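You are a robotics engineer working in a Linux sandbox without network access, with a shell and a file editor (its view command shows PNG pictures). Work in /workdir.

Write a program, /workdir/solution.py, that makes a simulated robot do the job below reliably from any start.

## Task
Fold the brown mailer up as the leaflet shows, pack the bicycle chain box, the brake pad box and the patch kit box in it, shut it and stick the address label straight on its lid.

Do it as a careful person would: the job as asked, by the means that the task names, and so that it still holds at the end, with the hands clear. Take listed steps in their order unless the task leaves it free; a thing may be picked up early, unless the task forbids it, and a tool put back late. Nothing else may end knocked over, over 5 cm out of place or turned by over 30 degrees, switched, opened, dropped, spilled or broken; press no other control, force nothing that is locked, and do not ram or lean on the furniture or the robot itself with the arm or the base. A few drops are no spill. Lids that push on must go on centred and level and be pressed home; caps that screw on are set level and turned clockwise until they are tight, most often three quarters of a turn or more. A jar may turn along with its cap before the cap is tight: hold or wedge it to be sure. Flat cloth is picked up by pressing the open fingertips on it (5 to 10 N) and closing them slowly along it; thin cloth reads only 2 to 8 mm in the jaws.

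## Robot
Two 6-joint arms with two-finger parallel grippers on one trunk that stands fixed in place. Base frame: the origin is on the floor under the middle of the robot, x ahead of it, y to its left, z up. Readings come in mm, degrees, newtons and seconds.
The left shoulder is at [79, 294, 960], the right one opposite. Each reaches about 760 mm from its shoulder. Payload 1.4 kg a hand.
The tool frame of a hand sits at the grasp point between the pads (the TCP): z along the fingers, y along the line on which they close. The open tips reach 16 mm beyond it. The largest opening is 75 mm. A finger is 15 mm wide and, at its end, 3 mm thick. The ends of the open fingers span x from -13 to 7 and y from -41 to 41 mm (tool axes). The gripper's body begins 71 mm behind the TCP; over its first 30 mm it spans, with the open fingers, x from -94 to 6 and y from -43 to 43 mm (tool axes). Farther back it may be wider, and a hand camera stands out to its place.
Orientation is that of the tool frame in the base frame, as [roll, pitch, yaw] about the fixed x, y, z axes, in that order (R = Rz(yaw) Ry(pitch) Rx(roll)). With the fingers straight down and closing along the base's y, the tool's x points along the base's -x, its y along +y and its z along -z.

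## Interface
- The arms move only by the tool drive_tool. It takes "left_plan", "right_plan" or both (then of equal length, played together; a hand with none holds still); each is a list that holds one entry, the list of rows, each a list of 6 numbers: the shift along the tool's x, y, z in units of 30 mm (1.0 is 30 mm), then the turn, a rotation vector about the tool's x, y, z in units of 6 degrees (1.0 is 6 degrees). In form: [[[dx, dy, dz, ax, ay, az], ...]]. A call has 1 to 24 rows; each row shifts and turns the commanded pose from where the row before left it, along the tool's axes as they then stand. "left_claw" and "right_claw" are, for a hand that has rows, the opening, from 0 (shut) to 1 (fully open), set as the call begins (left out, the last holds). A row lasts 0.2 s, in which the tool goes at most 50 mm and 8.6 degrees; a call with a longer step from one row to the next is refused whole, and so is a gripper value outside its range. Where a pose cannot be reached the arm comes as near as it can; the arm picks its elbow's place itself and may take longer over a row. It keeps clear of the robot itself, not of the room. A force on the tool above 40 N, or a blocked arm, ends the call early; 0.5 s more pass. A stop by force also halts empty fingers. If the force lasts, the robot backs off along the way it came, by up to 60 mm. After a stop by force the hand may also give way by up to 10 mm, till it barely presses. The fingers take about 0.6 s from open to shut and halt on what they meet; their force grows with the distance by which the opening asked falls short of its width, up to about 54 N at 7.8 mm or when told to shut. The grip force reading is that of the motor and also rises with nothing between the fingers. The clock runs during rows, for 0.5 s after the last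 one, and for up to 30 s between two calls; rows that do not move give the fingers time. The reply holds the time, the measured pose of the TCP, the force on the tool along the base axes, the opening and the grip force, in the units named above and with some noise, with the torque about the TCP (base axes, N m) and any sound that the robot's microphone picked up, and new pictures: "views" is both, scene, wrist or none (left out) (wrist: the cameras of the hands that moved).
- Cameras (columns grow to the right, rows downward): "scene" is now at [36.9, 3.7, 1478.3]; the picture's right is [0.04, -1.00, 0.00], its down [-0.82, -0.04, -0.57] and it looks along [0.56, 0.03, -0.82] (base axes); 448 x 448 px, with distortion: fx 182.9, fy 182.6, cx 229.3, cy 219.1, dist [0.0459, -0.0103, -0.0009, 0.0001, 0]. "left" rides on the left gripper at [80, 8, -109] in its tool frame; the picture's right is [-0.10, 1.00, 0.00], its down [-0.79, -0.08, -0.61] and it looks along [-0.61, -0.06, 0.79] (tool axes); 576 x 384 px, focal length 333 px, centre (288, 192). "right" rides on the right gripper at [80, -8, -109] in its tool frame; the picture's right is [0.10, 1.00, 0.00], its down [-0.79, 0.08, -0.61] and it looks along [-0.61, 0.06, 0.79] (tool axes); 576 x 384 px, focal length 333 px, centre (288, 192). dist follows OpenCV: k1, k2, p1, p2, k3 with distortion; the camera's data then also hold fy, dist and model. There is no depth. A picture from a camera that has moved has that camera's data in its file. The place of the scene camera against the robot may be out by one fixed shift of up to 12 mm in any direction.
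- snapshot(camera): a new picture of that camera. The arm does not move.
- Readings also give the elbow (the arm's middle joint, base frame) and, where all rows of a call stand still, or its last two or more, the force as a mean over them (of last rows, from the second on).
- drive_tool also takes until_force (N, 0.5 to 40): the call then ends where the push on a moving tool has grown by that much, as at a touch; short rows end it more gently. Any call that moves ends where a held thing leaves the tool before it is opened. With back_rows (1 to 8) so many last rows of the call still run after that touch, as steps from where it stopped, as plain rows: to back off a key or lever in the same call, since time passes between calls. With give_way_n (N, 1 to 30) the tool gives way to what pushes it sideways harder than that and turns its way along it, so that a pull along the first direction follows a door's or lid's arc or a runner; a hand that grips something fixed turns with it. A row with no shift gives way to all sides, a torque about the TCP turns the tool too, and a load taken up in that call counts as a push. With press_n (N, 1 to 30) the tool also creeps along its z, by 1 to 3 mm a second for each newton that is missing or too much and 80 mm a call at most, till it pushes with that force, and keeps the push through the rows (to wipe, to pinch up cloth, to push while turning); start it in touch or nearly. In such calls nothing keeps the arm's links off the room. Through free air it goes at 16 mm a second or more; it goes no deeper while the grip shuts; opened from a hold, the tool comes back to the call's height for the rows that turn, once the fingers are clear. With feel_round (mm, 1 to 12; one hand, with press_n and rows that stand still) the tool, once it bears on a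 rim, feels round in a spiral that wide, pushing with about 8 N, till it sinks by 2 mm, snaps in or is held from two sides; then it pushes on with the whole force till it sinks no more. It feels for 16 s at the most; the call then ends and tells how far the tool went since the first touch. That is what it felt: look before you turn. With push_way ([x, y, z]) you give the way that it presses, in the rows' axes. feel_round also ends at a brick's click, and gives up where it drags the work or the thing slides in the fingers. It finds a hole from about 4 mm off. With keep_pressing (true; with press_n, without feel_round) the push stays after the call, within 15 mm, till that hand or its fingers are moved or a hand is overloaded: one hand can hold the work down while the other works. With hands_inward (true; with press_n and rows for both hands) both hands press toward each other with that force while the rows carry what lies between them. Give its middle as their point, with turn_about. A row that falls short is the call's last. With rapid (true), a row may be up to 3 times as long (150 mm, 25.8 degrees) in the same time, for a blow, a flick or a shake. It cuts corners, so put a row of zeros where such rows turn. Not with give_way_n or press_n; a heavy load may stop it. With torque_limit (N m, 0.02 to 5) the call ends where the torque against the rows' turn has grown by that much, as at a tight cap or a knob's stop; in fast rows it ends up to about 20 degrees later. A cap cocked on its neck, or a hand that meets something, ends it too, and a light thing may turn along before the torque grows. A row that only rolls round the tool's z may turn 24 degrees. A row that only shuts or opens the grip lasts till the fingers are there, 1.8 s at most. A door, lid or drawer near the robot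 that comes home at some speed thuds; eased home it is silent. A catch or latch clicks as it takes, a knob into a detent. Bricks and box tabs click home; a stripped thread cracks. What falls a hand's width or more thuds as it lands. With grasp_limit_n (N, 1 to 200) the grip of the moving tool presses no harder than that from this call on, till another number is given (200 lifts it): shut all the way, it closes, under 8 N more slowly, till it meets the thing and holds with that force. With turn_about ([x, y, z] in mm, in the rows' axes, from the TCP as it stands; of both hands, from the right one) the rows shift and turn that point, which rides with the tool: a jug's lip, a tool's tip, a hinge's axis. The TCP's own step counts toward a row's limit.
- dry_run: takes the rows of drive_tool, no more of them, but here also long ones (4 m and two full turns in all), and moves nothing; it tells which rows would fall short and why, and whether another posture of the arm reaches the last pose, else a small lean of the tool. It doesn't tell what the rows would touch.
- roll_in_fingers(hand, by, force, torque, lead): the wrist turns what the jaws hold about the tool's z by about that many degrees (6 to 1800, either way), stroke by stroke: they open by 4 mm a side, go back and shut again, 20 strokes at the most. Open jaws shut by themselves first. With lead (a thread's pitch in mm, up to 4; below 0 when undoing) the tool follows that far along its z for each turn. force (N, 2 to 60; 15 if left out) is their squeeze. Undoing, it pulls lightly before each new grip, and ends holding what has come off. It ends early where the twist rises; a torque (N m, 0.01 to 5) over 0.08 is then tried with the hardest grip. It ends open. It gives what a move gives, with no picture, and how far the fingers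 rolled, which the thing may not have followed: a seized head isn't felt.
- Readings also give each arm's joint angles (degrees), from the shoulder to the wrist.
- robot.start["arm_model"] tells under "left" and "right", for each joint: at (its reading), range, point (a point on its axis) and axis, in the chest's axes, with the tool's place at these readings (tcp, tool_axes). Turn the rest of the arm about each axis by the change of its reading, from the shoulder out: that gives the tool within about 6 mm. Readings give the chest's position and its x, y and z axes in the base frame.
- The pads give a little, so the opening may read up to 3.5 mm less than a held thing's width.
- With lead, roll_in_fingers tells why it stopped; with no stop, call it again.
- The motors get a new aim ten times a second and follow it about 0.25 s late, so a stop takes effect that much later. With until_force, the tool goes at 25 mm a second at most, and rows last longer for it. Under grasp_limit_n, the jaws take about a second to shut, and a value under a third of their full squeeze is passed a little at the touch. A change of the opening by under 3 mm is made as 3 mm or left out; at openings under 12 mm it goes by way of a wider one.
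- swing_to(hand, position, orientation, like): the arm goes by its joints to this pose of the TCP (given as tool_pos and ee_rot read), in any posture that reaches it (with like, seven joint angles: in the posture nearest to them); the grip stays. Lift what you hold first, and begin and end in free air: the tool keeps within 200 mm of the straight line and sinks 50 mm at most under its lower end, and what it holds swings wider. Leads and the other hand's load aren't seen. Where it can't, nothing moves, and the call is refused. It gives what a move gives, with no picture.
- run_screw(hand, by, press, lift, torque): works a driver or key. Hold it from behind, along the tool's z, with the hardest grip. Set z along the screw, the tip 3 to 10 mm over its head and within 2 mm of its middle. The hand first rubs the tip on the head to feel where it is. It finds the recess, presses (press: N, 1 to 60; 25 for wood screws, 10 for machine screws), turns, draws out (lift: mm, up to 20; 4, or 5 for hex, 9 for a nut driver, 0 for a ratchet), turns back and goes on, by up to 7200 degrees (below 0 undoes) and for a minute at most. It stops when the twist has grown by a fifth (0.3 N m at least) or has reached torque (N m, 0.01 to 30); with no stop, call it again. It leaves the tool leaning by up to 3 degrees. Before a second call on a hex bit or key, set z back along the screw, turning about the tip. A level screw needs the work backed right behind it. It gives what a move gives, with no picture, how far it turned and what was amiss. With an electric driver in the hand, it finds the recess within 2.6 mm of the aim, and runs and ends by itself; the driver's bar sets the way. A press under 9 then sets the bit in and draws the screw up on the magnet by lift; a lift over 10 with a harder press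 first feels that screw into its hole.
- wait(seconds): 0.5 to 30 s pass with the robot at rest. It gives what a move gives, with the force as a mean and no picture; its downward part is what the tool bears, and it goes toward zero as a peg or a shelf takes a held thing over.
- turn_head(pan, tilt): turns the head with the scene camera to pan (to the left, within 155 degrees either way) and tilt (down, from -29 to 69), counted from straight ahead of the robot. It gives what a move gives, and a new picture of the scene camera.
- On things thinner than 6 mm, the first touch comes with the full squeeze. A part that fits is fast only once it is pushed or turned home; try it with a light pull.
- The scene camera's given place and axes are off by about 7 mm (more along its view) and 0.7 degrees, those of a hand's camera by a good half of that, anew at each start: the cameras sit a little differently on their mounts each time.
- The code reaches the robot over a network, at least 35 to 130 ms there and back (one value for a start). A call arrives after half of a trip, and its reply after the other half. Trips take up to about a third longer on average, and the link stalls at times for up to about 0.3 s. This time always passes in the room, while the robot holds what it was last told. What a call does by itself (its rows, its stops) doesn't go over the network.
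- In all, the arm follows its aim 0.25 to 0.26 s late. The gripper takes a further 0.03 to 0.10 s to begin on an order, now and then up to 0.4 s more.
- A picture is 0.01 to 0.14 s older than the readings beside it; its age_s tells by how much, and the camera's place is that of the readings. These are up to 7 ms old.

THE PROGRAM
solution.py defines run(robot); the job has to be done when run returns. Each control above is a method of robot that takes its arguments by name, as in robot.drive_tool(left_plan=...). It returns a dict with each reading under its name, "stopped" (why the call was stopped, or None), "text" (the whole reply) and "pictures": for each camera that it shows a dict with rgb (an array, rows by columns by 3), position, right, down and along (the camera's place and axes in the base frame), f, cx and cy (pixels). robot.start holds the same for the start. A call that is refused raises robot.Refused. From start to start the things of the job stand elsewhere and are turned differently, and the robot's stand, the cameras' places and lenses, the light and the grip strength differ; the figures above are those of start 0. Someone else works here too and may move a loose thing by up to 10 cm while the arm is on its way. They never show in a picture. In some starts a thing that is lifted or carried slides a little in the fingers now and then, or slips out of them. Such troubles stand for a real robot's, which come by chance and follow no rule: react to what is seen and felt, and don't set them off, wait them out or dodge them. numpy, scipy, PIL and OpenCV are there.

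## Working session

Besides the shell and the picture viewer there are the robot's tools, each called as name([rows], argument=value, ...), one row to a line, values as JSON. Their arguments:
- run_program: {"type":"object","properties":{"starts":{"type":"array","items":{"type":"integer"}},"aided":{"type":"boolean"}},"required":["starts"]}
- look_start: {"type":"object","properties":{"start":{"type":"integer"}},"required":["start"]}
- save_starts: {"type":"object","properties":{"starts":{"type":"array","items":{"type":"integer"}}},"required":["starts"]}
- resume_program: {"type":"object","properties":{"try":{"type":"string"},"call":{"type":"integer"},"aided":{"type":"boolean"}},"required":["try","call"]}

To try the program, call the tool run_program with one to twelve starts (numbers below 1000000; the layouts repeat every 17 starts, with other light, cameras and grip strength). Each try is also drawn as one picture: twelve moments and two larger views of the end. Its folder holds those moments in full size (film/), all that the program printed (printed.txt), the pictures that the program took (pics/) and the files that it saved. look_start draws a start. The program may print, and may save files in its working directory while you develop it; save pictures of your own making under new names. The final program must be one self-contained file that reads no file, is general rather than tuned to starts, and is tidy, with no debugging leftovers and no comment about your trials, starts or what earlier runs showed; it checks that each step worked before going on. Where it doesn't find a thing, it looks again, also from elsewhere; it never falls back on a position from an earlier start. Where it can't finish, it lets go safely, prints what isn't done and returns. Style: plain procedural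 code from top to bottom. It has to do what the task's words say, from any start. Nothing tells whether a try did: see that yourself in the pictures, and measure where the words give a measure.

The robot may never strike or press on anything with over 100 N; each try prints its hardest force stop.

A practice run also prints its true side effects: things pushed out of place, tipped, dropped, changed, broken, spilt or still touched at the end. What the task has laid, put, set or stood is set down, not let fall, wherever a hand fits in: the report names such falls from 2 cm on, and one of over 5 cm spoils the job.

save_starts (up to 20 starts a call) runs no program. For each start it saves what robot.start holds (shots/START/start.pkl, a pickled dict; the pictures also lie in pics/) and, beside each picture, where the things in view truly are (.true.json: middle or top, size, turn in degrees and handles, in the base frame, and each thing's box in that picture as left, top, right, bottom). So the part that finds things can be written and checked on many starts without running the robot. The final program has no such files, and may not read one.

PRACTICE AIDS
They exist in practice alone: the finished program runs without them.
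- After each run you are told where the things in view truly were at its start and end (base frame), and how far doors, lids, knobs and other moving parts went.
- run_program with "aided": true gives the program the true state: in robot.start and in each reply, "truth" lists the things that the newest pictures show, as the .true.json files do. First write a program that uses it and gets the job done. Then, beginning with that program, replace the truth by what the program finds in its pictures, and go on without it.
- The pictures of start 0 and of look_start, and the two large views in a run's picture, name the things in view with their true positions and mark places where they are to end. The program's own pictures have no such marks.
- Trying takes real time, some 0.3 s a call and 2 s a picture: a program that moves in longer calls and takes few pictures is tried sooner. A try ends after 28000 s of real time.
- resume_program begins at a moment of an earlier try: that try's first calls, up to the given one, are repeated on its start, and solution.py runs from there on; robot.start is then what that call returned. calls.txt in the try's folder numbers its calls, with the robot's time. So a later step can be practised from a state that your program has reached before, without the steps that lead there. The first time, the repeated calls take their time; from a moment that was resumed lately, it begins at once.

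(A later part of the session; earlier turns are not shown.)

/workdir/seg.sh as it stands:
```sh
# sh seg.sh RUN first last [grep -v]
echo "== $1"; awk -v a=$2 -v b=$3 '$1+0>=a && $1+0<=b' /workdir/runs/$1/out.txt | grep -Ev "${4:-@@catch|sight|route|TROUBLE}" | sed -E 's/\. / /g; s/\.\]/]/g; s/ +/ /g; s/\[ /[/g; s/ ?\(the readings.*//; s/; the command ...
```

```bash
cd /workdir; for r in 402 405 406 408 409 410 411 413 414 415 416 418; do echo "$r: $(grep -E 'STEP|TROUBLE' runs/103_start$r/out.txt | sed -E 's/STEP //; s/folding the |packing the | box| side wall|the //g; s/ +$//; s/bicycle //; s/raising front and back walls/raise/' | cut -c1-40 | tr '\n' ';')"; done
```

```text
402: 55 moving brake pad aside;74 moving patch kit aside;95 raise;168 back wall;190 front wall;222 right ears;262 left ears;301 right;418 left;523 chain;552 brake pad;581 patch kit;610 right wing;662 left wing;711 bending tuck flap;749 shutting lid;838 taking label;856 laying label on;903 smoothing label;937 shutting lid;
405: 55 moving chain aside;75 moving brake pad aside;96 raise;190 back wall;211 front wall;243 right ears;297 left ears;335 right;451 left;553 chain;557 TROUBLE chain is not where it was se;566 chain;576 chain;608 brake pad;639 patch kit;670 right wing;722 left wing;769 bending tuck flap;813 shutting lid;904 taking label;927 laying label on;953 smoothing label;987 shutting lid;
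406: 61 moving chain aside;67 TROUBLE chain is not where it was see;77 moving chain aside;117 moving brake pad aside;138 raise;215 back wall;239 front wall;271 right ears;310 left ears;349 right;468 left;576 chain;607 brake pad;638 patch kit;668 right wing;676 TROUBLE side wall is not between fin;686 right wing;714 TROUBLE side wall is not between fin;724 right wing;732 TROUBLE side wall is not between fin;742 right wing;771 TROUBLE side wall is not between fin;781 right wing;
408: 54 moving chain aside;57 raise;166 back wall;190 front wall;222 right ears;260 left ears;299 right;414 left;515 chain;546 brake pad;578 patch kit;588 TROUBLE arm was stopped: stopped in ;598 patch kit;647 right wing;719 left wing;767 bending tuck flap;813 shutting lid;901 taking label;926 laying label on;955 smoothing label;989 shutting lid;
409: 55 moving chain aside;59 TROUBLE chain is not where it was see;69 moving chain aside;92 moving brake pad aside;113 raise;209 back wall;232 front wall;264 right ears;306 left ears;343 right;465 left;570 chain;599 brake pad;630 patch kit;650 patch kit;681 right wing;733 left wing;782 bending tuck flap;828 shutting lid;926 shutting lid;1049 right wing;1109 shutting lid;1197 taking label;1220 laying label on;1258 smoothing label;
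410: 56 moving chain aside;74 raise;151 back wall;175 front wall;207 right ears;266 left ears;306 right;426 left;530 chain;560 brake pad;589 patch kit;618 right wing;671 left wing;717 bending tuck flap;779 shutting lid;846 opening lid again;886 shutting lid;972 opening lid again;1016 bending tuck flap;1081 shutting lid;1192 opening lid again;1236 bending tuck flap;1301 shutting lid;1391 taking label;1414 laying label on;1441 shutting lid;
411: 54 moving patch kit aside;75 raise;151 back wall;174 front wall;206 right ears;242 left ears;281 right;404 left;508 chain;539 brake pad;570 patch kit;616 right wing;690 left wing;735 bending tuck flap;776 shutting lid;866 taking label;887 laying label on;925 smoothing label;959 shutting lid;
413: 54 moving brake pad aside;71 raise;148 back wall;172 front wall;204 right ears;240 left ears;277 right;392 left;493 chain;503 chain;533 brake pad;562 patch kit;592 right wing;644 left wing;693 bending tuck flap;756 shutting lid;846 taking label;869 laying label on;897 smoothing label;
414: 65 moving patch kit aside;83 raise;87 TROUBLE arm was stopped: stopped in r;101 raise;264 back wall;288 front wall;321 right ears;360 left ears;399 right;524 right;594 left;624 TROUBLE fingers are caught on top of;638 left ears;670 left;769 chain;779 TROUBLE chain is not between fingers;789 chain;822 brake pad;831 brake pad;860 patch kit;889 right wing;940 left wing;988 bending tuck flap;1053 shutting lid;1143 taking label;1166 laying label on;1198 smoothing label;1232 shutting lid;
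415: 53 moving chain aside;73 moving brake pad aside;94 raise;204 back wall;228 front wall;260 right ears;323 left ears;359 right;475 left;576 chain;586 chain;615 brake pad;646 patch kit;677 right wing;726 left wing;792 bending tuck flap;859 shutting lid;943 taking label;963 laying label on;999 smoothing label;1031 shutting lid;
416: 71 moving chain aside;92 raise;183 back wall;207 front wall;239 right ears;277 left ears;315 right;433 left;539 chain;568 brake pad;597 patch kit;628 right wing;681 left wing;726 bending tuck flap;768 shutting lid;856 taking label;880 laying label on;909 smoothing label;943 shutting lid;
418: 57 moving chain aside;66 moving brake pad aside;85 raise;174 back wall;197 front wall;229 right ears;268 left ears;307 right;436 right;514 right;590 right;671 left;793 chain;814 chain;845 brake pad;875 patch kit;904 right wing;968 right wing;1035 left wing;1084 bending tuck flap;1129 shutting lid;1216 taking label;1239 laying label on;1273 smoothing label;1307 shutting lid;
```

```bash
cd /workdir && n=$(grep "STEP folding the left side" runs/103_start406/out.txt | head -1 | cut -d' ' -f1); W=200 sh seg.sh 103_start406 $n $((n+135)) "@@catch|sight|route|@@gain"
```

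```text
== 103_start406
468 STEP folding the left side wall 
489 @caught l [188 -24 33] [-11 0 -5] w50 liw=25 lwt=14 B[2 -3 1] t0
499 @under l [195 7 3] [-1 0 -1] w40 liw=11 low=2 B[2 -4 1] t0
502 @in l [146 6 6] [-1 -0 0] w40 liw=19 lwt=8 low=12 B[2 -4 1] t0
506 @creased l [143 1 7] [-4 4 -15] w18 liw=12 lwt=90 low=0 B[2 -4 1] t0
516 look 0.95 at [410 39 -89] err [6.6 -0.1 -0.4] fw-4 | fw=90 bw=88 lfe=78 lbe~82 lwt~90 liw~12 rfe=89 rbe=89 row=90 rwt=85 riw=94
531 @up l [73 -1 68] [-2 -0 -1] w62 lfe=90 low=90 lbe=90 fw=88 B[-1 -1 0] t0
535 @rolled l [69 2 48] [-2 2 -0] w40 liw=18 lwt=88 B[0 -1 0] t0
541 @rolled l [76 9 24] [-0 -1 -4] w24 liw=60 lwt=98 B[0 -1 0] t0
547 @closed l [74 8 27] [1 -1 -0] w15 liw=93 lwt=77 B[-3 -10 -1] t1
548 @@lever l [74 4 25] [-0 0 -4] w16 6 12.4 
549 @@lever l [83 -7 18] [1 -0 -2] w14 11 4.7 
550 @@lever l [84 -8 17] [-1 1 -5] w16 13.5 12.8 
551 !! heard: click
551 @@lever l [81 -7 19] [-4 2 -10] w15 16 46.7 
554 @leaving l [74 -7 19] [-1 -1 -1] w32 liw=108 lwt=70 B[-13 -17 -4] t0
562 look 0.96 at [398 23 -93] err [7.2 0.4 -0.4] lwt+18 liw-16 | fw=89 bw=89 lfe=89 lbe=89 low=90 lwt=70 liw=108 rfe=89 rbe=89 row=90 rwt=85 riw=94
573 @seated l [85 -7 58] [0 -0 -22] w0 B[1 0 0] t0
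576 STEP packing the bicycle chain box 
578 look at bicycle chain box [554.4 342.4 150.6] 0.69 err [5.4 4.4 0.6]
580 look at bicycle chain box [553.9 339 -30.4] 0.88 err [4.9 1 -0.4]
586 picked bicycle chain box 44.5 [-0.2 -0.2 4.5] 
595 @down l [-2 11 26] [-2 1 -1] w44 B[4 1 -2] t0
600 extent bicycle chain box 361 [-42 -10] [48 16] 
```

```bash
cd /workdir && ls && wc -l final/*
```

```text
__pycache__
build.sh
dev
dry_all.sh
final
last.sh
mk.sh
o.sh
outs.sh
pics
runs
seg.sh
shots
solution.py
start0
tmp
   108 final/a_geometry.py
   203 final/b_vision.py
   192 final/c_motion.py
   188 final/d_looking.py
   169 final/e_walls.py
   145 final/f_sides.py
   119 final/g_boxes.py
    90 final/h_lid.py
    76 final/i_label.py
    79 final/j_main.py
  1369 total
```

```bash
cd /workdir && cat final/j_main.py
```

```text
#: The job
def choose_stages():
    """Chooses the places at which the mailer is worked on, within both arms' reach and clear of what stands round it."""
    blocks = fixed_blocks()[1:]; place = S['place']
    def lying(place): return min(18, distance_to(blocks, [*place[:2], TABLE]+EDGE_POINT@rot_z(place[2]).T))
    def working(place):
        S['place'] = place; poses = [(hand, pose) for hand in HANDS for pose in (forking(hand, 215, 14, 47, 40), behind_ear(hand, 'back', 80, -24, 55), behind_ear(hand, 'back', 80, 60, 36))]
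        return min(16, *[distance_to(blocks, *beads(hand, pose, 40)) for hand, pose in poses])
    flat = max(np.array([(372, y, -90.) for y in (42, 50, 58)]), key=lying); work = max(np.array([(410, y, -91.) for y in (76, 86, 66, 96, 56, 46, 36)]), key=working)
    S['stages'] = {'flat': flat, 'stood': np.array([385, 50, -67.]), 'over': np.array([412, 70, -68.]), 'work': work}; S['place'] = place; LOG('stages', flat, work)
    S['open mailer'] = [block(work, (186, 108, 58)), block(work, (290, 110, 220), offset=90)]
def next_step():
    """The first thing that is still to do, as its description, a function and its arguments; None when all is done."""
    angles = S['angles']; unlocked = [hand for hand in HANDS[::-1] if hand not in S['locked']]
    for name in in_the_way() if unlocked else []: return 'moving the '+name+' aside', clear_away, name
    if blank(): return 'raising the front and back walls', raise_walls
    if len(unlocked) == 2 and all(len(open_ears(hand)) == 2 for hand in HANDS):
        if angles['back'] < 68: return 'folding the back wall', fold_back
        if angles['front'] < 70: return 'folding the front wall', fold_front
    for hand in unlocked:
        if open_ears(hand): return 'folding the '+hand+' ears', fold_ears, hand
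    for hand in unlocked: return 'folding the '+hand+' side wall', fold_side, hand
    for name in BOXES:
        if name not in S['packed']: return 'packing the '+name, pack, name
    if 25 < lid_lean() < 60: return 'opening the lid again', open_lid
    if lid_lean() < 60:
        for hand in HANDS[::-1]:
            if angles[hand+' wing'] < 80: return 'folding the '+hand+' wing', fold_wing, hand
        if angles['tuck'] < 35: return 'bending the tuck flap', bend_tuck
    if lid_lean() < 82: return 'shutting the lid', shut_lid
    return {'on its dispenser': ('taking the label', take_label), 'in the hand': ('laying the label on', lay_label), 'on the lid': ('smoothing the label', smooth_label)}.get(S['label'])
def let_go(hands=HANDS):
    """Frees both hands from whatever they touch, the one that holds the mailer down last, and moves them out of the way."""
    for hand in sorted(hands, key=lambda hand: hand in S['held']):
        if hand in S['astray']:
            with suppress(S['robot'].Refused): set_command(hand, read_pose(hand))
        if norm(pose_of(hand)[0]-PARK[hand][0]) > 30 and tip_of(hand)[2] < TABLE+200:
            if hand in S['carried'] and holds(hand, S['carried'][hand]): put_away(hand)
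            open_hand(hand, min(75, width_of(hand)+14*(width_of(hand) > 1))); away = backed(aim_of(hand), 50)
            if reach(hand, away) > 0: go(hand, away, step=12)
        S['load'][hand] = np.zeros((0, 3)); S['carried'].pop(hand, None)
    S['held'].clear(); park(*hands)
def recover():
    """Lets go and measures the mailer anew."""
    for attempts_left in (3, 2, 1, 0):
        try:
            let_go(HANDS[::1 if attempts_left % 2 else -1]); look()
            return
        except Exception as trouble:
            LOG('TROUBLE', 'recovering', trouble); require(attempts_left, str(trouble))
def prepare():
    park(*HANDS)
    for attempts_left, tilt in ((2, 58), (1, 52), (0, 62)):
        S['read'] = S['robot'].turn_head(pan=0, tilt=tilt); find_mailer()
        if calibrate(): break
        require(attempts_left, 'the cameras could not be calibrated on the blank'); forget_errors()
    find_things([*BOXES, 'label']); look_at('right', 'label'); park('right'); choose_stages()
def work(last=None):
    tries = {}
    while step := next_step():
        what, action, *arguments = step; tries[what] = tries.get(what, 0)+1; LOG('STEP', what)
        if last and what.startswith(last): return
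        require(tries[what] <= D.get('tries', 6)+3*what.startswith(('moving', 'packing')), what+' did not succeed')
        try: action(*arguments)
        except Exception as trouble:
            print('Trouble while '+what+':', trouble); LOG('TROUBLE', trouble); recover()
def unfinished():
    left = ['the mailer is not folded up']*(len(S['locked']) < 2)+['the '+name+' is not packed' for name in BOXES if name not in S['packed']]
    return left+['the lid is not shut']*int(lid_lean() < 82)+['the label is not stuck on']*(S['label'] != 'stuck on')+['the label is not straight']*int(S['askew'] > 5)
def run(robot):
    begin(robot)
    try:
        prepare(); work()
    except Exception as trouble:
        print('Stopping:', trouble); LOG('GAVE UP', trouble)
    try: let_go()
    except Exception as trouble:
        print('The hands could not be moved clear:', trouble)
    print('Not done: '+'; '.join(unfinished()) if unfinished() else 'The mailer is packed, shut and labelled.')
```

```bash
cd /workdir && cat final/f_sides.py
```

```text
#: The side walls: outer wall, top strip and inner wall, whose tab locks in a slot of the floor
ROLL = ((89, 78, 36), (89, 95, 35), (89, 112, 35), (89, 126, 36), (89, 138, 39), (89, 149, 42), (90, 158, 42))
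LEVERING = ((6, 3, 0), (11, 4, .1), (13.5, 6, .3), (16, 8, .55), (18, 10, .8), (20, 11, 1), (22, 12, 1.2))
def side_angles(hand): return [S['angles'][hand+' '+part] for part in ('outer', 'top', 'inner')]
def expect_side(hand, *angles): expect(dict(zip([hand+' '+part for part in ('outer', 'top', 'inner')], angles)))
def creased(hand): return sum(side_angles(hand)[1:]) > 38
def looks_shut(hand):
    outer, top, inner = side_angles(hand)
    return outer > 82 and top+inner > 155
def lock_in(hand):
    S['locked'].add(hand); expect_side(hand, 90, 88, 92); expect({hand+' front ear': 90, hand+' back ear': 90})
    if len(S['locked']) == 2: expect({'front': 90, 'back': 90})
def catch_side(hand, force=6.):
    """Lifts the flat flap's edge by friction, so that it stays far enough off the table for a fingertip."""
    R = side_hand(hand, 6.5, 32); tip = finger(hand, R, 50, X)+5*X; pivot = np.array([147, -18, 0.])
    def ray(a): return rising('side', a)
    def arc(a, r): return put(hand, pivot+r*ray(a), R, tip)
    def push(a, r, load): return pushing(hand, arc(a, r), way(hand, load), tip)
    def polar():
        x, _, z = got(hand, tip)-pivot
        return atan(z, x), math.hypot(x, z)
    travel(hand, moved(arc(0, 67), 40*Z), 50); sight(hand)
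    go(hand, moved(arc(0, 67), 6*Z), push(0, 67, -2*Z), step=8, rest=1)
    go(hand, push(0, 59, -X-2*Z), push(0, 59, -.6*force*X-2*Z), step=6, rest=1)
    go(hand, push(0, polar()[1], -force*X-2*Z), step=6, rest=1)
    for nudge in range(12):
        a, r = polar(); LOG('@@catch', hand, tip, a, r); harder = 1+.08*max(0, nudge-4)
        if a > 40: break
        go(hand, push(max(a, 0)+(9 if a < 5 else 13 if a < 20 else 10), r, harder*(-force*ray(a+3)+min(2.4, .7+a/22)*ray(a+90))), step=5)
    LOG('@caught', hand, tip); pause(1.5)
    go(hand, push(a-10, r, -.7*force*ray(a-10)), push(a-20, r, -.4*force*ray(a-20)), arc(a-27, r), arc(a-32, r+20), put(hand, (235, -18, 60), R, tip), step=7)
    expect_side(hand, 0, 6, 6)
def edge_of(hand):
    """Where the side flap's free edge is."""
    outer, top, inner = side_angles(hand)
    return CREASES['side']+55.2*rising('side', outer)+6.7*rising('side', outer+top)+53.5*rising('side', outer+top+inner)
def forking(hand, x, z, out, width, down=0.):
    """The outer fingertip of the parted jaws at this place by the side flap, bearing down with this force."""
    R = side_hand(hand, out); tip = finger(hand, R, width, X)
    return pushing(hand, put(hand, (x, 6, z), R, tip), way(hand, (-.3*down, 0, -down)), tip)
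def crease_side(hand):
    """Takes the flap between the parted fingers and turns them upright. One fingertip holds the outer wall down, so the top crease bends."""
    x, _, z = edge_of(hand); width = float(np.clip(.74*z-.67*(x-144)+22, 40, 75)); inside = forking(hand, 146, 6, 48, width)
    travel(hand, forking(hand, 215, 45, 40, width), width); sight(hand); go(hand, forking(hand, 215, 14, 46, width), step=12); settle(hand, forking(hand, 214, 9, 46, width)); offset = sag(hand)*[1, 1, .6]
    go(hand, *[moved(forking(hand, x, 5, 47, width), offset) for x in (211, 190)], step=6, rest=1); LOG('@under', hand, finger(hand, aim_of(hand)[1], width, X))
    track(hand, forking(hand, 168, 6, 48, width), inside, step=7, limit=7); arrive(hand, inside, 2, 2, limit=7); LOG('@in', hand, finger(hand, aim_of(hand)[1], width, X))
    for width in np.arange(18, width-5, 11)[::-1]: track(hand, forking(hand, 146, 6, 48, width), claw=width, limit=7)
    go(hand, *[forking(hand, 146, 5, out, 18, down) for out, down in ((36, 3), (22, 5), (8, 7), (-8, 7))], step=6, twist=4, rest=2); LOG('@creased', hand, finger(hand, aim_of(hand)[1], width, X)); pause(2)
    go(hand, *[forking(hand, 147, 5, out, 18, down) for out, down in ((6, 5), (22, 3), (36, 0))], step=8, twist=5); grip(hand, 45, 2); withdraw(hand, 80)
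    look({hand+' outer': 0, hand+' top': 54, hand+' inner': 6}, (hand,))
def raise_side(hand):
    """Lifts the outer wall with one finger of the open hand, the flap swinging past the other."""
    def under(r, a, width=75):
        R = side_hand(hand, np.interp(a, [14, 72], [50, 58])-(75-width)/3)
        return put(hand, CREASES['side']+r*rising('side', a), R, finger(hand, R, width, X))
    first = max(3, side_angles(hand)[0]-22); start = under(72 if first < 10 else 50, first)
    travel(hand, backed(start, 75), 75); sight(hand); go(hand, start, step=12, rest=1)
    if first < 10: track(hand, under(60, 3), under(51, 5), limit=8); arrive(hand, under(51, 5), 2, 2, limit=8)
    track(hand, *[under(r, a) for r, a in ((48.5, 14), (47.5, 26), (46, 42), (43.5, 58)) if a > first], step=7, limit=10)
    track(hand, under(41, 72), under(41, 83), limit=8); arrive(hand, under(41, 83), 2, 2, limit=8)
    track(hand, under(40, 84, 62), claw=62, rest=1, limit=8); LOG('@up', hand)
def rolling(hand, outer, fold, depth):
    """The pose and opening with one fingertip on the outer wall and one on the inner, depth mm past the top."""
    outside = CREASES['side']+38*rising('side', outer)+3.2*rising('side', outer-90)
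    inside = CREASES['side']+55.2*rising('side', outer)+6.7*rising('side', outer+fold/2)+depth*rising('side', outer+fold)+3.2*rising('side', outer+fold-90)
    outside[2] = min(outside[2], inside[2]); span = inside-outside; width = norm(span)-3.4; R = side_hand(hand, atan(span[2], -span[0]), 40)
    return put(hand, outside+3*Y, R, finger(hand, R, width, X)), width
def roll_side(hand, stages):
    for stage in stages:
        pose, width = rolling(hand, *stage); track(hand, pose, claw=width, rest=1, limit=9)
    LOG('@rolled', hand); require(tip_of(hand)[2] < (pose[0]+pose[1]@TIP)[2]+12, 'the fingers are caught on top of the side wall')
def ear_top(hand, wall):
    """The middle of a folded ear's upper edge."""
    upright = np.clip(S['angles'][wall], 55, 90); fold = S['angles'][hand+' '+wall+' ear']
    return CREASES[wall]+86.5*X+48.7*rising(wall, upright)+25*(cos(fold)*X+sin(fold)*rising(wall, upright+90))
def draw_walls(hand):
    """Presses on both ears of this side and closes the jaws a little, which draws the front and back walls upright."""
    R = leaning(hand, 90, 15, 1); front, back = ear_top(hand, 'front'), ear_top(hand, 'back'); x, y, _ = (front+back)/2; first = float(np.clip(back[1]-front[1], 62, 75))
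    def on_ears(inward, y, z, force=0, pull=0): return pushing(hand, put(hand, (x-inward, y, z), R), way(hand, -force*(Z+.07*X)-pull*Y))
    relax(OTHER[hand]); release(hand, 65)
    for aside in (0, 5, -5):
        go(hand, on_ears(-8, y, 85), claw=first, rest=1); sight(hand, 3); go(hand, on_ears(aside, y, 70), rest=1); settle(hand, on_ears(aside, y, 66)); offset = sag(hand)*[1, 1, 0]
        go(hand, moved(on_ears(aside, y, 55), offset), moved(on_ears(aside+2, y, 54, 18), offset), step=7, rest=1); LOG('@@ears', hand, y, first)
        if got(hand)[2] > 42: break
        relax(hand); go(hand, moved(aim_of(hand), (80-got(hand)[2])*Z), step=12)
    require(got(hand)[2] > 42, 'the fingers missed the ears')
    for share in (.4, .75, 1): go(hand, moved(on_ears(aside+2+8*share, y*(1-share), 54-4*share, 18), offset), claw=first+(46-first)*share, rest=1)
    for pull in (1.5, 3, 4.5, 6, 7.5):
        if got(hand)[1] > 1.5: go(hand, moved(on_ears(aside+10, 0, 50, 18, pull), offset), step=5, rest=1); LOG('@@pulled', hand, pull)
    S['held'][hand] = pose_of(hand); LOG('@drawn', hand)
def levering(hand, lean, force, torque):
    """The parted jaws over a double wall, leaning inward, bearing down and twisting further."""
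    R = side_hand(hand, -lean, 40); tip = finger(hand, R, 16, -X)
    return pushing(hand, put(hand, (min(79, 72.5+lean/2), 5, 27), R, tip), -force*Z, tip, torque*cross(Z, way(hand, -X)))
def lock_side(hand):
    """Leans the jaws inward over the double wall. One fingertip then presses the inner wall out and rolls it down until its tab clicks in."""
    holder = OTHER[hand]; clicks = S['clicks']
    def stop_holding(): relax(holder); S['held'].pop(holder); withdraw(holder, 80); park(holder)
    if holder in S['locked']: relax(hand); stop_holding()
    go(hand, levering(hand, 0, 0, 0), claw=16, step=4, rest=3); LOG('@closed', hand)
    if holder in S['held']: stop_holding()
    for _ in range(3):
        for stage in LEVERING:
            go(hand, levering(hand, *stage), step=4, twist=2, rest=2); LOG('@@lever', hand, stage[0], S['read'][hand+'_gripper_force'])
            if S['clicks'] > clicks: return lock_in(hand)
            if S['read'][hand+'_gripper_force'] > 44: break
        go(hand, levering(hand, 12, 4, 0), levering(hand, 2, 1, 0), step=5, twist=3, rest=1); LOG('@unlevered', hand)
def leave_side(hand):
    """Takes the fingers off a side wall. One that is not locked springs open between them."""
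    relax(hand); grip(hand, 32 if hand in S['locked'] else 75, 4); LOG('@leaving', hand); withdraw(hand, 65)
    if hand not in S['locked']: expect_side(hand, 65, 65, 70)
def straddle(hand):
    """Lowers the parted fingers over a double wall that stands shut but is not locked."""
    pose = rolling(hand, 90, 178, 41)[0]
    travel(hand, backed(pose, 85), 34); sight(hand); go(hand, backed(pose, 66)); settle(hand, backed(pose, 66)); go(hand, pose, step=10, rest=1)
def crease_top(hand):
    for _ in range(3):
        if creased(hand): return
        if edge_of(hand)[2] < 24: catch_side(hand)
        crease_side(hand)
    require(creased(hand), 'the top of the side wall did not bend')
def roll_in(hand, standing):
    """Brings a side wall up and over its ears, unless it stands so already, and locks it."""
    holder = OTHER[hand]
    if standing: straddle(hand)
    else: raise_side(hand); roll_side(hand, ROLL[:3]); expect_side(hand, 90, 74, 34)
    if holder in S['locked']: go(holder, pushing(holder, S['held'][holder], -11*Z), step=10)
    else: draw_walls(holder)
    if not standing: roll_side(hand, ROLL[3:])
    expect_side(hand, 90, 75, 100); lock_side(hand)
def fold_side(hand):
    """A side wall counts as locked when its tab has clicked, or when it stands shut after being locked twice."""
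    holder = OTHER[hand]; bring_to(S['stages']['work'], 25, 7); standing = looks_shut(hand); hold_floor(holder); crease_top(hand)
    try: roll_in(hand, standing)
    finally: leave_side(hand)
    park(hand); look()
    if standing and looks_shut(hand): lock_in(hand)
    if hand in S['locked']: seat_side(hand)
def seat_side(hand):
    """Presses on a double wall's top, the fingertips' width across it, so that its tab goes fully home."""
    def above(z): return put(hand, (85, -6, z), leaning(hand, 90, 5, 3))
    travel(hand, above(85), 0); sight(hand); go(hand, above(68), rest=1); settle(hand, above(66)); offset = sag(hand)*[1, 1, 0]; go(hand, moved(above(60), offset), step=6)
    for force in (6, 12, 18):
        if got(hand)[2] > 51: go(hand, moved(pushing(hand, above(57), -force*Z), offset), step=6, rest=2)
    LOG('@seated', hand); relax(hand); go(hand, moved(aim_of(hand), 45*Z), step=10); park(hand)
```

```bash
cd /workdir && cat final/d_looking.py
```

```text
#: Looking. One Kalman filter holds the errors of both hands and of the scene camera, and the mailer's place
PARTS = {'left': slice(0, 15), 'right': slice(15, 30), 'scene': slice(30, 36)}
PLACE = slice(36, 39)
HAND_DOUBT = [.6, .8, .8, 2.5, 2.5, 2.5, .4, .4, .4, 5, 5, 6, 5, 4, 3]
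WALL_STATES = [(outer, top, inner) for outer in (0, 15, 30, 45, 60, 75) for top, inner in ((0, 0), (25, 5), (54, 6), (60, 35), (65, 70))]+[(90, 83, 97)]
LID_STATES = [(0, 48), (20, 50), (38, 50), (42, 66), (52, 52), (52, 66), (66, 104), (78, 100), (90, 90)]
def forget_errors():
    S['error'] = {name: np.zeros(part.stop-part.start) for name, part in PARTS.items()}
    S['doubt'] = np.diag(np.square(HAND_DOUBT*2+[.7, .7, .7, 8, 8, 10]+[50, 50, 20.]))
def begin(robot):
    S.update(robot=robot, read=robot.start, clicks=0, things={}, packed=[], locked=set(), astray=set(), label='on its dispenser', askew=0., held={}, carried={}, place=None, table=np.array([250., -450, 500]), angles=dict.fromkeys(NAMES, 0.))
    S['casts'] = {name: [] for name in PARTS}
    S['command'] = {hand: read_pose(hand) for hand in HANDS}
    S['load'] = {hand: np.zeros((0, 3)) for hand in HANDS}
    forget_errors()
def camera_pose(shot, error):
    """The true axes and place of the camera that took a shot, given its errors."""
    if shot['camera'] == 'scene': return np.array([shot['right'], shot['down'], shot['along']]).T@turn(error[:3]), shot['position']+error[3:]
    p, R = truly(shot['camera'], shot['arms'][shot['camera']][0], error); eye, axes = CAMERA_MOUNT[shot['camera']]
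    return R@axes@turn(error[6:9]), p+R@(eye+error[9:12])
def shoot(camera):
    picture = S['robot'].snapshot(camera=camera)['pictures'][camera]
    return dict(picture, camera=camera, arms={hand: (read_pose(hand), width_of(hand)) for hand in HANDS})
def view_of(shot):
    parts = []
    for hand, (pose, width) in shot['arms'].items():
        p, R = truly(hand, pose); parts += arm_parts(hand, (p, R), width)+[(p+S['load'][hand]@R.T, 2)]
    view = make_view(shot, *camera_pose(shot, S['error'][shot['camera']]), parts, S['casts'][shot['camera']]); ignore_floor(view, S['table'][0])
    view['pixel'] = norm([*((420, 50) if S['place'] is None else S['place'][:2]), TABLE]-view['eye'])/view['f']
    return view
def observe(views, place, angles, place_doubt, angle_doubt, spans=(9, 6, 4, 3), least=.6):
    """Fits the mailer, starting from place and angles, and takes a good fit into the filter. Returns the share found and the samples."""
    doubt = S['doubt'].copy(); jump = place-S['place']; jump[2] = wrap(jump[2])
    doubt[PLACE, PLACE] += np.diag(np.square(place_doubt)+(norm(jump[:2]) > 8)*jump**2)
    slopes = np.zeros((20+6*len(views), 39)); slopes[:3, PLACE] = np.eye(3); noise = [1e-3]*3+[max(angle_doubt[name], .01) for name in NAMES]
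    for i, view in enumerate(views):
        error = S['error'][view['camera']]; noise += [.02]*3+[.1]*3 if view['camera'] == 'scene' else [.3]*3+[.8]*3
        for j, e in enumerate(np.eye(len(error))):
            R, eye = camera_pose(view, error+.05*e); slopes[20+6*i:26+6*i, PARTS[view['camera']].start+j] = np.r_[turn_of(view['R'].T@R), eye-view['eye']]/.05
    prior = slopes@doubt@slopes.T+np.diag(np.square(noise)); rest = np.r_[[angles[name] for name in NAMES], np.zeros(6*len(views))]; mean = np.r_[place-jump, rest]
    x, covariance, share, count = fit_mailer(views, np.r_[place, rest], mean, prior, spans)
    if share >= least:
        gain = doubt@slopes.T@np.linalg.inv(prior); change = gain@(x-mean); S['doubt'] = doubt+gain@(covariance-prior)@gain.T
        S['place'] = np.array([x[0], x[1], wrap(x[2]+90)-90]); S['angles'] = dict(zip(NAMES, x[3:20]))
        for name, part in PARTS.items(): S['error'][name] = S['error'][name]+change[part]
    return share, count
def loose_creases():
    """The creases that no locked side wall holds fast."""
    fast = [hand+' '+part for hand in S['locked'] for part in ('outer', 'top', 'inner', 'front ear', 'back ear')]+['front', 'back']*(len(S['locked']) == 2)
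    return [name for name in NAMES if name not in fast]
def doubts(fold, tilt=0.): return {**dict.fromkeys(NAMES, 0.), **dict.fromkeys(loose_creases(), fold), 'floor': tilt}
def search_table(view):
    """The place on the whole table at which the mailer fits a view best."""
    front, right, left = S['table']; seeds = []
    def score(place): return likeness([view], place, S['angles'])
    for yaw in range(-260, 90, 20): seeds.append(max(((x, y, yaw) for x in np.arange(front+60, front+330, 45) for y in np.arange(right+200, left-150, 45)), key=score))
    return max((search_place([view], seed, S['angles'], (16, 8, 4, 2)) for seed in seeds), key=score)
def find_mailer():
    """Searches for the mailer with the scene camera, the hands out of the way."""
    for aside in (0, 1, 2):
        for hand in HANDS:
            if aside: travel(hand, moved(PARK[hand], np.array([-20*aside, 25*aside*SIDE[hand], 50*aside])))
            else: park(hand)
        shot = shoot('scene'); S['table'] = table_edges(view_of(shot)); view = view_of(shot); S['place'] = search_table(view)
        share = observe([view], S['place'], S['angles'], (40, 40, 20), doubts(.5), least=.35)[0]; LOG('found', S['place'], S['table'], share)
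        if share >= .35: return
    require(False, 'the mailer was not found')
def viewpoint(hand, target, yaw, pitch, roll, distance):
    """A pose whose camera sees the target beside the fingers. The hand leans and turns more where it needs the room."""
    options = []; blocks = fixed_blocks(); other = other_arm(hand)
    for aside in (0, 15, 30, 45):
        for more in (0, 5, 10, 15, 20, 25, 30, -5, -10, -15, -20):
            R = rot_z(-SIDE[hand]*(yaw+aside))@rot_y(-pitch-more)@rot_x(SIDE[hand]*roll)@DOWN
            p = target-R@(unit([-.42, 0, .9])*distance+CAMERA_MOUNT[hand][0]); pose = (np.array([p[0], p[1], max(p[2], target[2]+60)]), R); arm = beads(hand, pose, 75)
            options.append((min(reach(hand, pose), distance_to(blocks, *arm)/5, gap_between(arm, other)/4), pose))
            if options[-1][0] >= 6: return pose
    return max(options, key=lambda option: option[0])[1]
def fit_camera_mount(hand, shots):
    """Finds where a camera sits on its hand from where it sees the fingertips."""
    tips = [(shot, find_tips(shot, hand, shot['arms'][hand][1])) for shot in shots]; tips = [(shot, found) for shot, found in tips if found is not None]; eye, R = CAMERA_MOUNT[hand]
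    def misses(x):
        seen = [project(dict(shot, R=R@turn(x[:3]), eye=eye+x[3:]), tip_corners(shot['arms'][hand][1]))-found for shot, found in tips]
        return np.r_[np.ravel(seen)/.8, x/HAND_DOUBT[6:12]]
    fit = least_squares(misses, np.zeros(6), loss='soft_l1'); part = slice(PARTS[hand].start+6, PARTS[hand].start+12)
    S['error'][hand][6:12] = fit.x; S['doubt'][part, part] = np.linalg.inv(fit.jac.T@fit.jac); LOG('mount', hand, [int(shot['arms'][hand][1]) for shot, found in tips], fit.x, abs(fit.fun).max())
def calibrate():
    """Learns each arm's errors from pictures of the flat blank in varied postures. Returns whether enough of them fitted."""
    shots = []
    for hand in HANDS:
        for yaw, pitch, roll, distance, claw in ((0, 5, 0, 350, 75), (75, 5, 0, 330, 0), (10, 15, -30, 330, 75), (45, 25, 15, 320, 0), (0, 35, 0, 260, 75), (0, 20, -42, 250, 0), (90, 35, 10, 270, 40)):
            travel(hand, viewpoint(hand, spot(hand, (0, 15, 0)), yaw, pitch, roll, distance)); grip(hand, claw, 3); shots.append(shoot(hand))
        park(hand); fit_camera_mount(hand, [shot for shot in shots if shot['camera'] == hand])
    doubt = S['doubt'].copy(); first = S['place']; shots.append(shoot('scene'))
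    for _ in range(2):
        S['doubt'] = doubt.copy(); S['place'] = first; good = []
        for shot in shots:
            view = view_of(shot)
            for steps in ((), (8, 4, 2), (32, 16, 8, 4, 2)):
                place = search_place([view], S['place'], S['angles'], steps)
                if observe([view], place, dict.fromkeys(NAMES, 0.), (.1, .1, .05), doubts(.3), (20, 14, 9, 6, 4, 3), .72)[0] >= .72:
                    good.append(shot['camera'])
                    break
    S['table'] = table_edges(view_of(shots[-1])); LOG('table', S['table']); LOG('errors', len(good), *S['error'].values(), S['place'])
    return min(good.count(hand) for hand in HANDS) >= 3
def begun(name):
    """Whether the job has got far enough for this crease to have been folded."""
    hand, _, part = name.partition(' ')
    if part.endswith('ear'): return not blank()
    if part in ('outer', 'top', 'inner'): return not open_ears(hand)
    return name in ('floor', 'front', 'back') or len(S['packed']) == len(BOXES)
def search_folds(views, place, angles, expected, names, steps):
    """The place and the angles of the named folds that explain the views best, searched from these."""
    for hand in HANDS:
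        if hand+' outer' in names and begun(hand+' outer'):
            trials = [angles]+[{**angles, hand+' outer': outer, hand+' top': top, hand+' inner': inner} for outer, top, inner in WALL_STATES]
            angles = max(trials, key=lambda trial: likeness(views, place, trial)+3*(trial is angles))
    for offsets, among in ((np.arange(-120, 121, 12), list(filter(begun, names))), (np.array([-16, -8, -4, 4, 8, 16]), names)):
        angles = search_angles(views, place, angles, expected, among, offsets); place = search_place(views, place, angles, steps)
    return place, angles
def read_mailer(views, changed):
    """Measures place and fold angles in the views, starting from what was seen last and from the changes that are expected."""
    expected = {**S['angles'], **changed}; guesses = [expected, S['angles']]
    names = [name for name in loose_creases() if (name in changed or not S['held']) and (name != 'floor' or expected['floor'] > 1)]
    if 'lid' in names and min(expected[hand+' wing'] for hand in HANDS) > 60: guesses += [{**expected, 'lid': lid, 'tuck': tuck} for lid, tuck in LID_STATES]
    starts = [(search_place(views, S['place'], angles, (2,) if S['held'] else (32, 16, 8, 4, 2)), angles) for angles in guesses]; starts.sort(key=lambda start: -likeness(views, *start))
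    def fitted(found, least): return observe(views, *found, (10, 10, 5), {**doubts(6., 6.*('floor' in names)), 'lid': 3}, least=least)[0]
    if S['held']:
        moving = search_folds(views, *starts[0], expected, names, (1,)); staying = search_folds(views, S['place'], starts[0][1], expected, names, ())
        return fitted(max(moving, staying, key=lambda found: fitted(found, np.inf)), .6)
    searched = [search_folds(views, *start, expected, names, (4, 2, 1)) for start in starts[:1+len(starts)//4]]
    return fitted(max(searched, key=lambda found: likeness(views, *found)), .6)
def overlook(hand, yaw):
    """A view of the whole mailer or, while the other hand holds it, of this hand's half."""
    if OTHER[hand] in S['held']: return viewpoint(hand, spot(hand, (100, -5, 20)), yaw, 24, 0, 300)
    return viewpoint(hand, spot(hand, (0, 15, 40)), yaw, 12, 0, 340)
def look(expected=None, hands=HANDS):
    """Measures the mailer with the cameras of these hands; expected names the fold angles that should have changed."""
    for attempt in range(3):
        before = S['angles']; S['angles'] = {**before, **(expected or {})}; shots = []
        for hand in hands:
            for yaw in (50,) if len(hands) == 2 else (75, 10):
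                travel(hand, overlook(hand, yaw-15*attempt), 0); shots.append(shoot(hand))
            park(hand)
        S['angles'] = before; aimed = S['place']; share = read_mailer([view_of(shot) for shot in shots], expected or {}); LOG('look', share)
        if share >= .6 and norm((S['place']-aimed)[:2]) < 60: return
        if share >= .6: expected = None
        elif len(hands) == 2: find_mailer()
    require(False, 'the mailer could not be measured')
def sighted(hand, shift=1.):
    """Refines from close by where the hand is against the mailer, by about shift. False if the mailer has clearly moved."""
    view = view_of(shoot(hand)); share, count = observe([view], S['place'], S['angles'], (shift, shift, shift/2), doubts(2., 2.*(S['angles']['floor'] > 1)), (int(10+2*shift), 9, 6, 4, 3), .65); LOG('sight', hand, share, count)
    if share >= .65: return True
    better = search_place([view], S['place'], S['angles'], (24, 12, 6)); here, there = [likeness([view], place, S['angles'], False)*100/view['pixel']**2 for place in (S['place'], better)]; LOG('@@gain', hand, (there-here)/2000, norm((better-S['place'])[:2]))
    return there < here+6000 or norm((better-S['place'])[:2]) < 15
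def sight(hand, shift=1.): require(sighted(hand, shift), 'the mailer is not where it was seen')
def table_grid(z, round_place=None):
    front, right, left = S['table']
    if round_place is None: return grid(np.arange(front-10, front+470, 4.), np.arange(right, left-10, 4.), z)
    return grid(*[round_place[i]+np.arange(-150, 151, 4.) for i in (0, 1)], z)
def spot_thing(name, view, round_place=None):
    if name == 'label': return spot_label(view, LABEL_SIZE, table_grid(LABEL_HEIGHT, round_place))
    return spot_box(view, *BOXES[name], table_grid(TABLE+15, round_place))
def nearer_hand(place): return 'left' if place[1] > 40 else 'right'
def keep_thing(name, place): S['things'][name] = np.array([place[0], place[1], wrap(place[2]+90, 180)-90])
def find_things(names):
    """Finds the boxes or the label roughly, from more and more places until all are seen well."""
    park(*HANDS); best = dict.fromkeys(names, .33); sweeps = [(hand, (x, y*SIDE[hand], TABLE)) for x, y in ((400, 360), (540, 300), (340, 200), (560, 100), (520, 440)) for hand in HANDS]
    for hand, target in [('scene', None), ('left', None), ('right', None)]+sweeps:
        unsure = [name for name in names if best[name] < (.7 if name == 'label' else .58)]
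        if not unsure: return
        if target: travel(hand, viewpoint(hand, np.array(target), 0, 5, 0, 380), 0)
        view = view_of(shoot(hand))
        for name in unsure:
            place, share = spot_thing(name, view)
            if share > best[name]: best[name] = share; keep_thing(name, place)
        if target: park(hand)
        LOG('things', hand, list(best.values()))
    require(min(best.values()) > .33, 'not found: '+', '.join(name for name in names if best[name] <= .33))
def look_at(hand, name):
    """Measures a box or the label from close by."""
    for attempt, (yaw, distance) in enumerate(((0, 290), (25, 330), (0, 310), (-25, 330), (10, 350))):
        if attempt == 2: find_things([name])
        place = S['things'][name]; height = LABEL_HEIGHT if name == 'label' else TABLE+15; heading = -SIDE[hand]*atan(place[1]-300*SIDE[hand], place[0]-60)
        travel(hand, viewpoint(hand, np.array([*place[:2], height]), heading+yaw, 15 if name == 'label' else 0, 0, distance), 0)
        seen, share = spot_thing(name, view_of(shoot(hand)), place); LOG('look at', name, seen, share)
        if share > (.6 if name == 'label' else .4): keep_thing(name, seen)
        if share > (.75 if name == 'label' else .6) and norm((seen-place)[:2]) < 45: return S['things'][name]
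    require(False, 'the '+name+' could not be measured')
```

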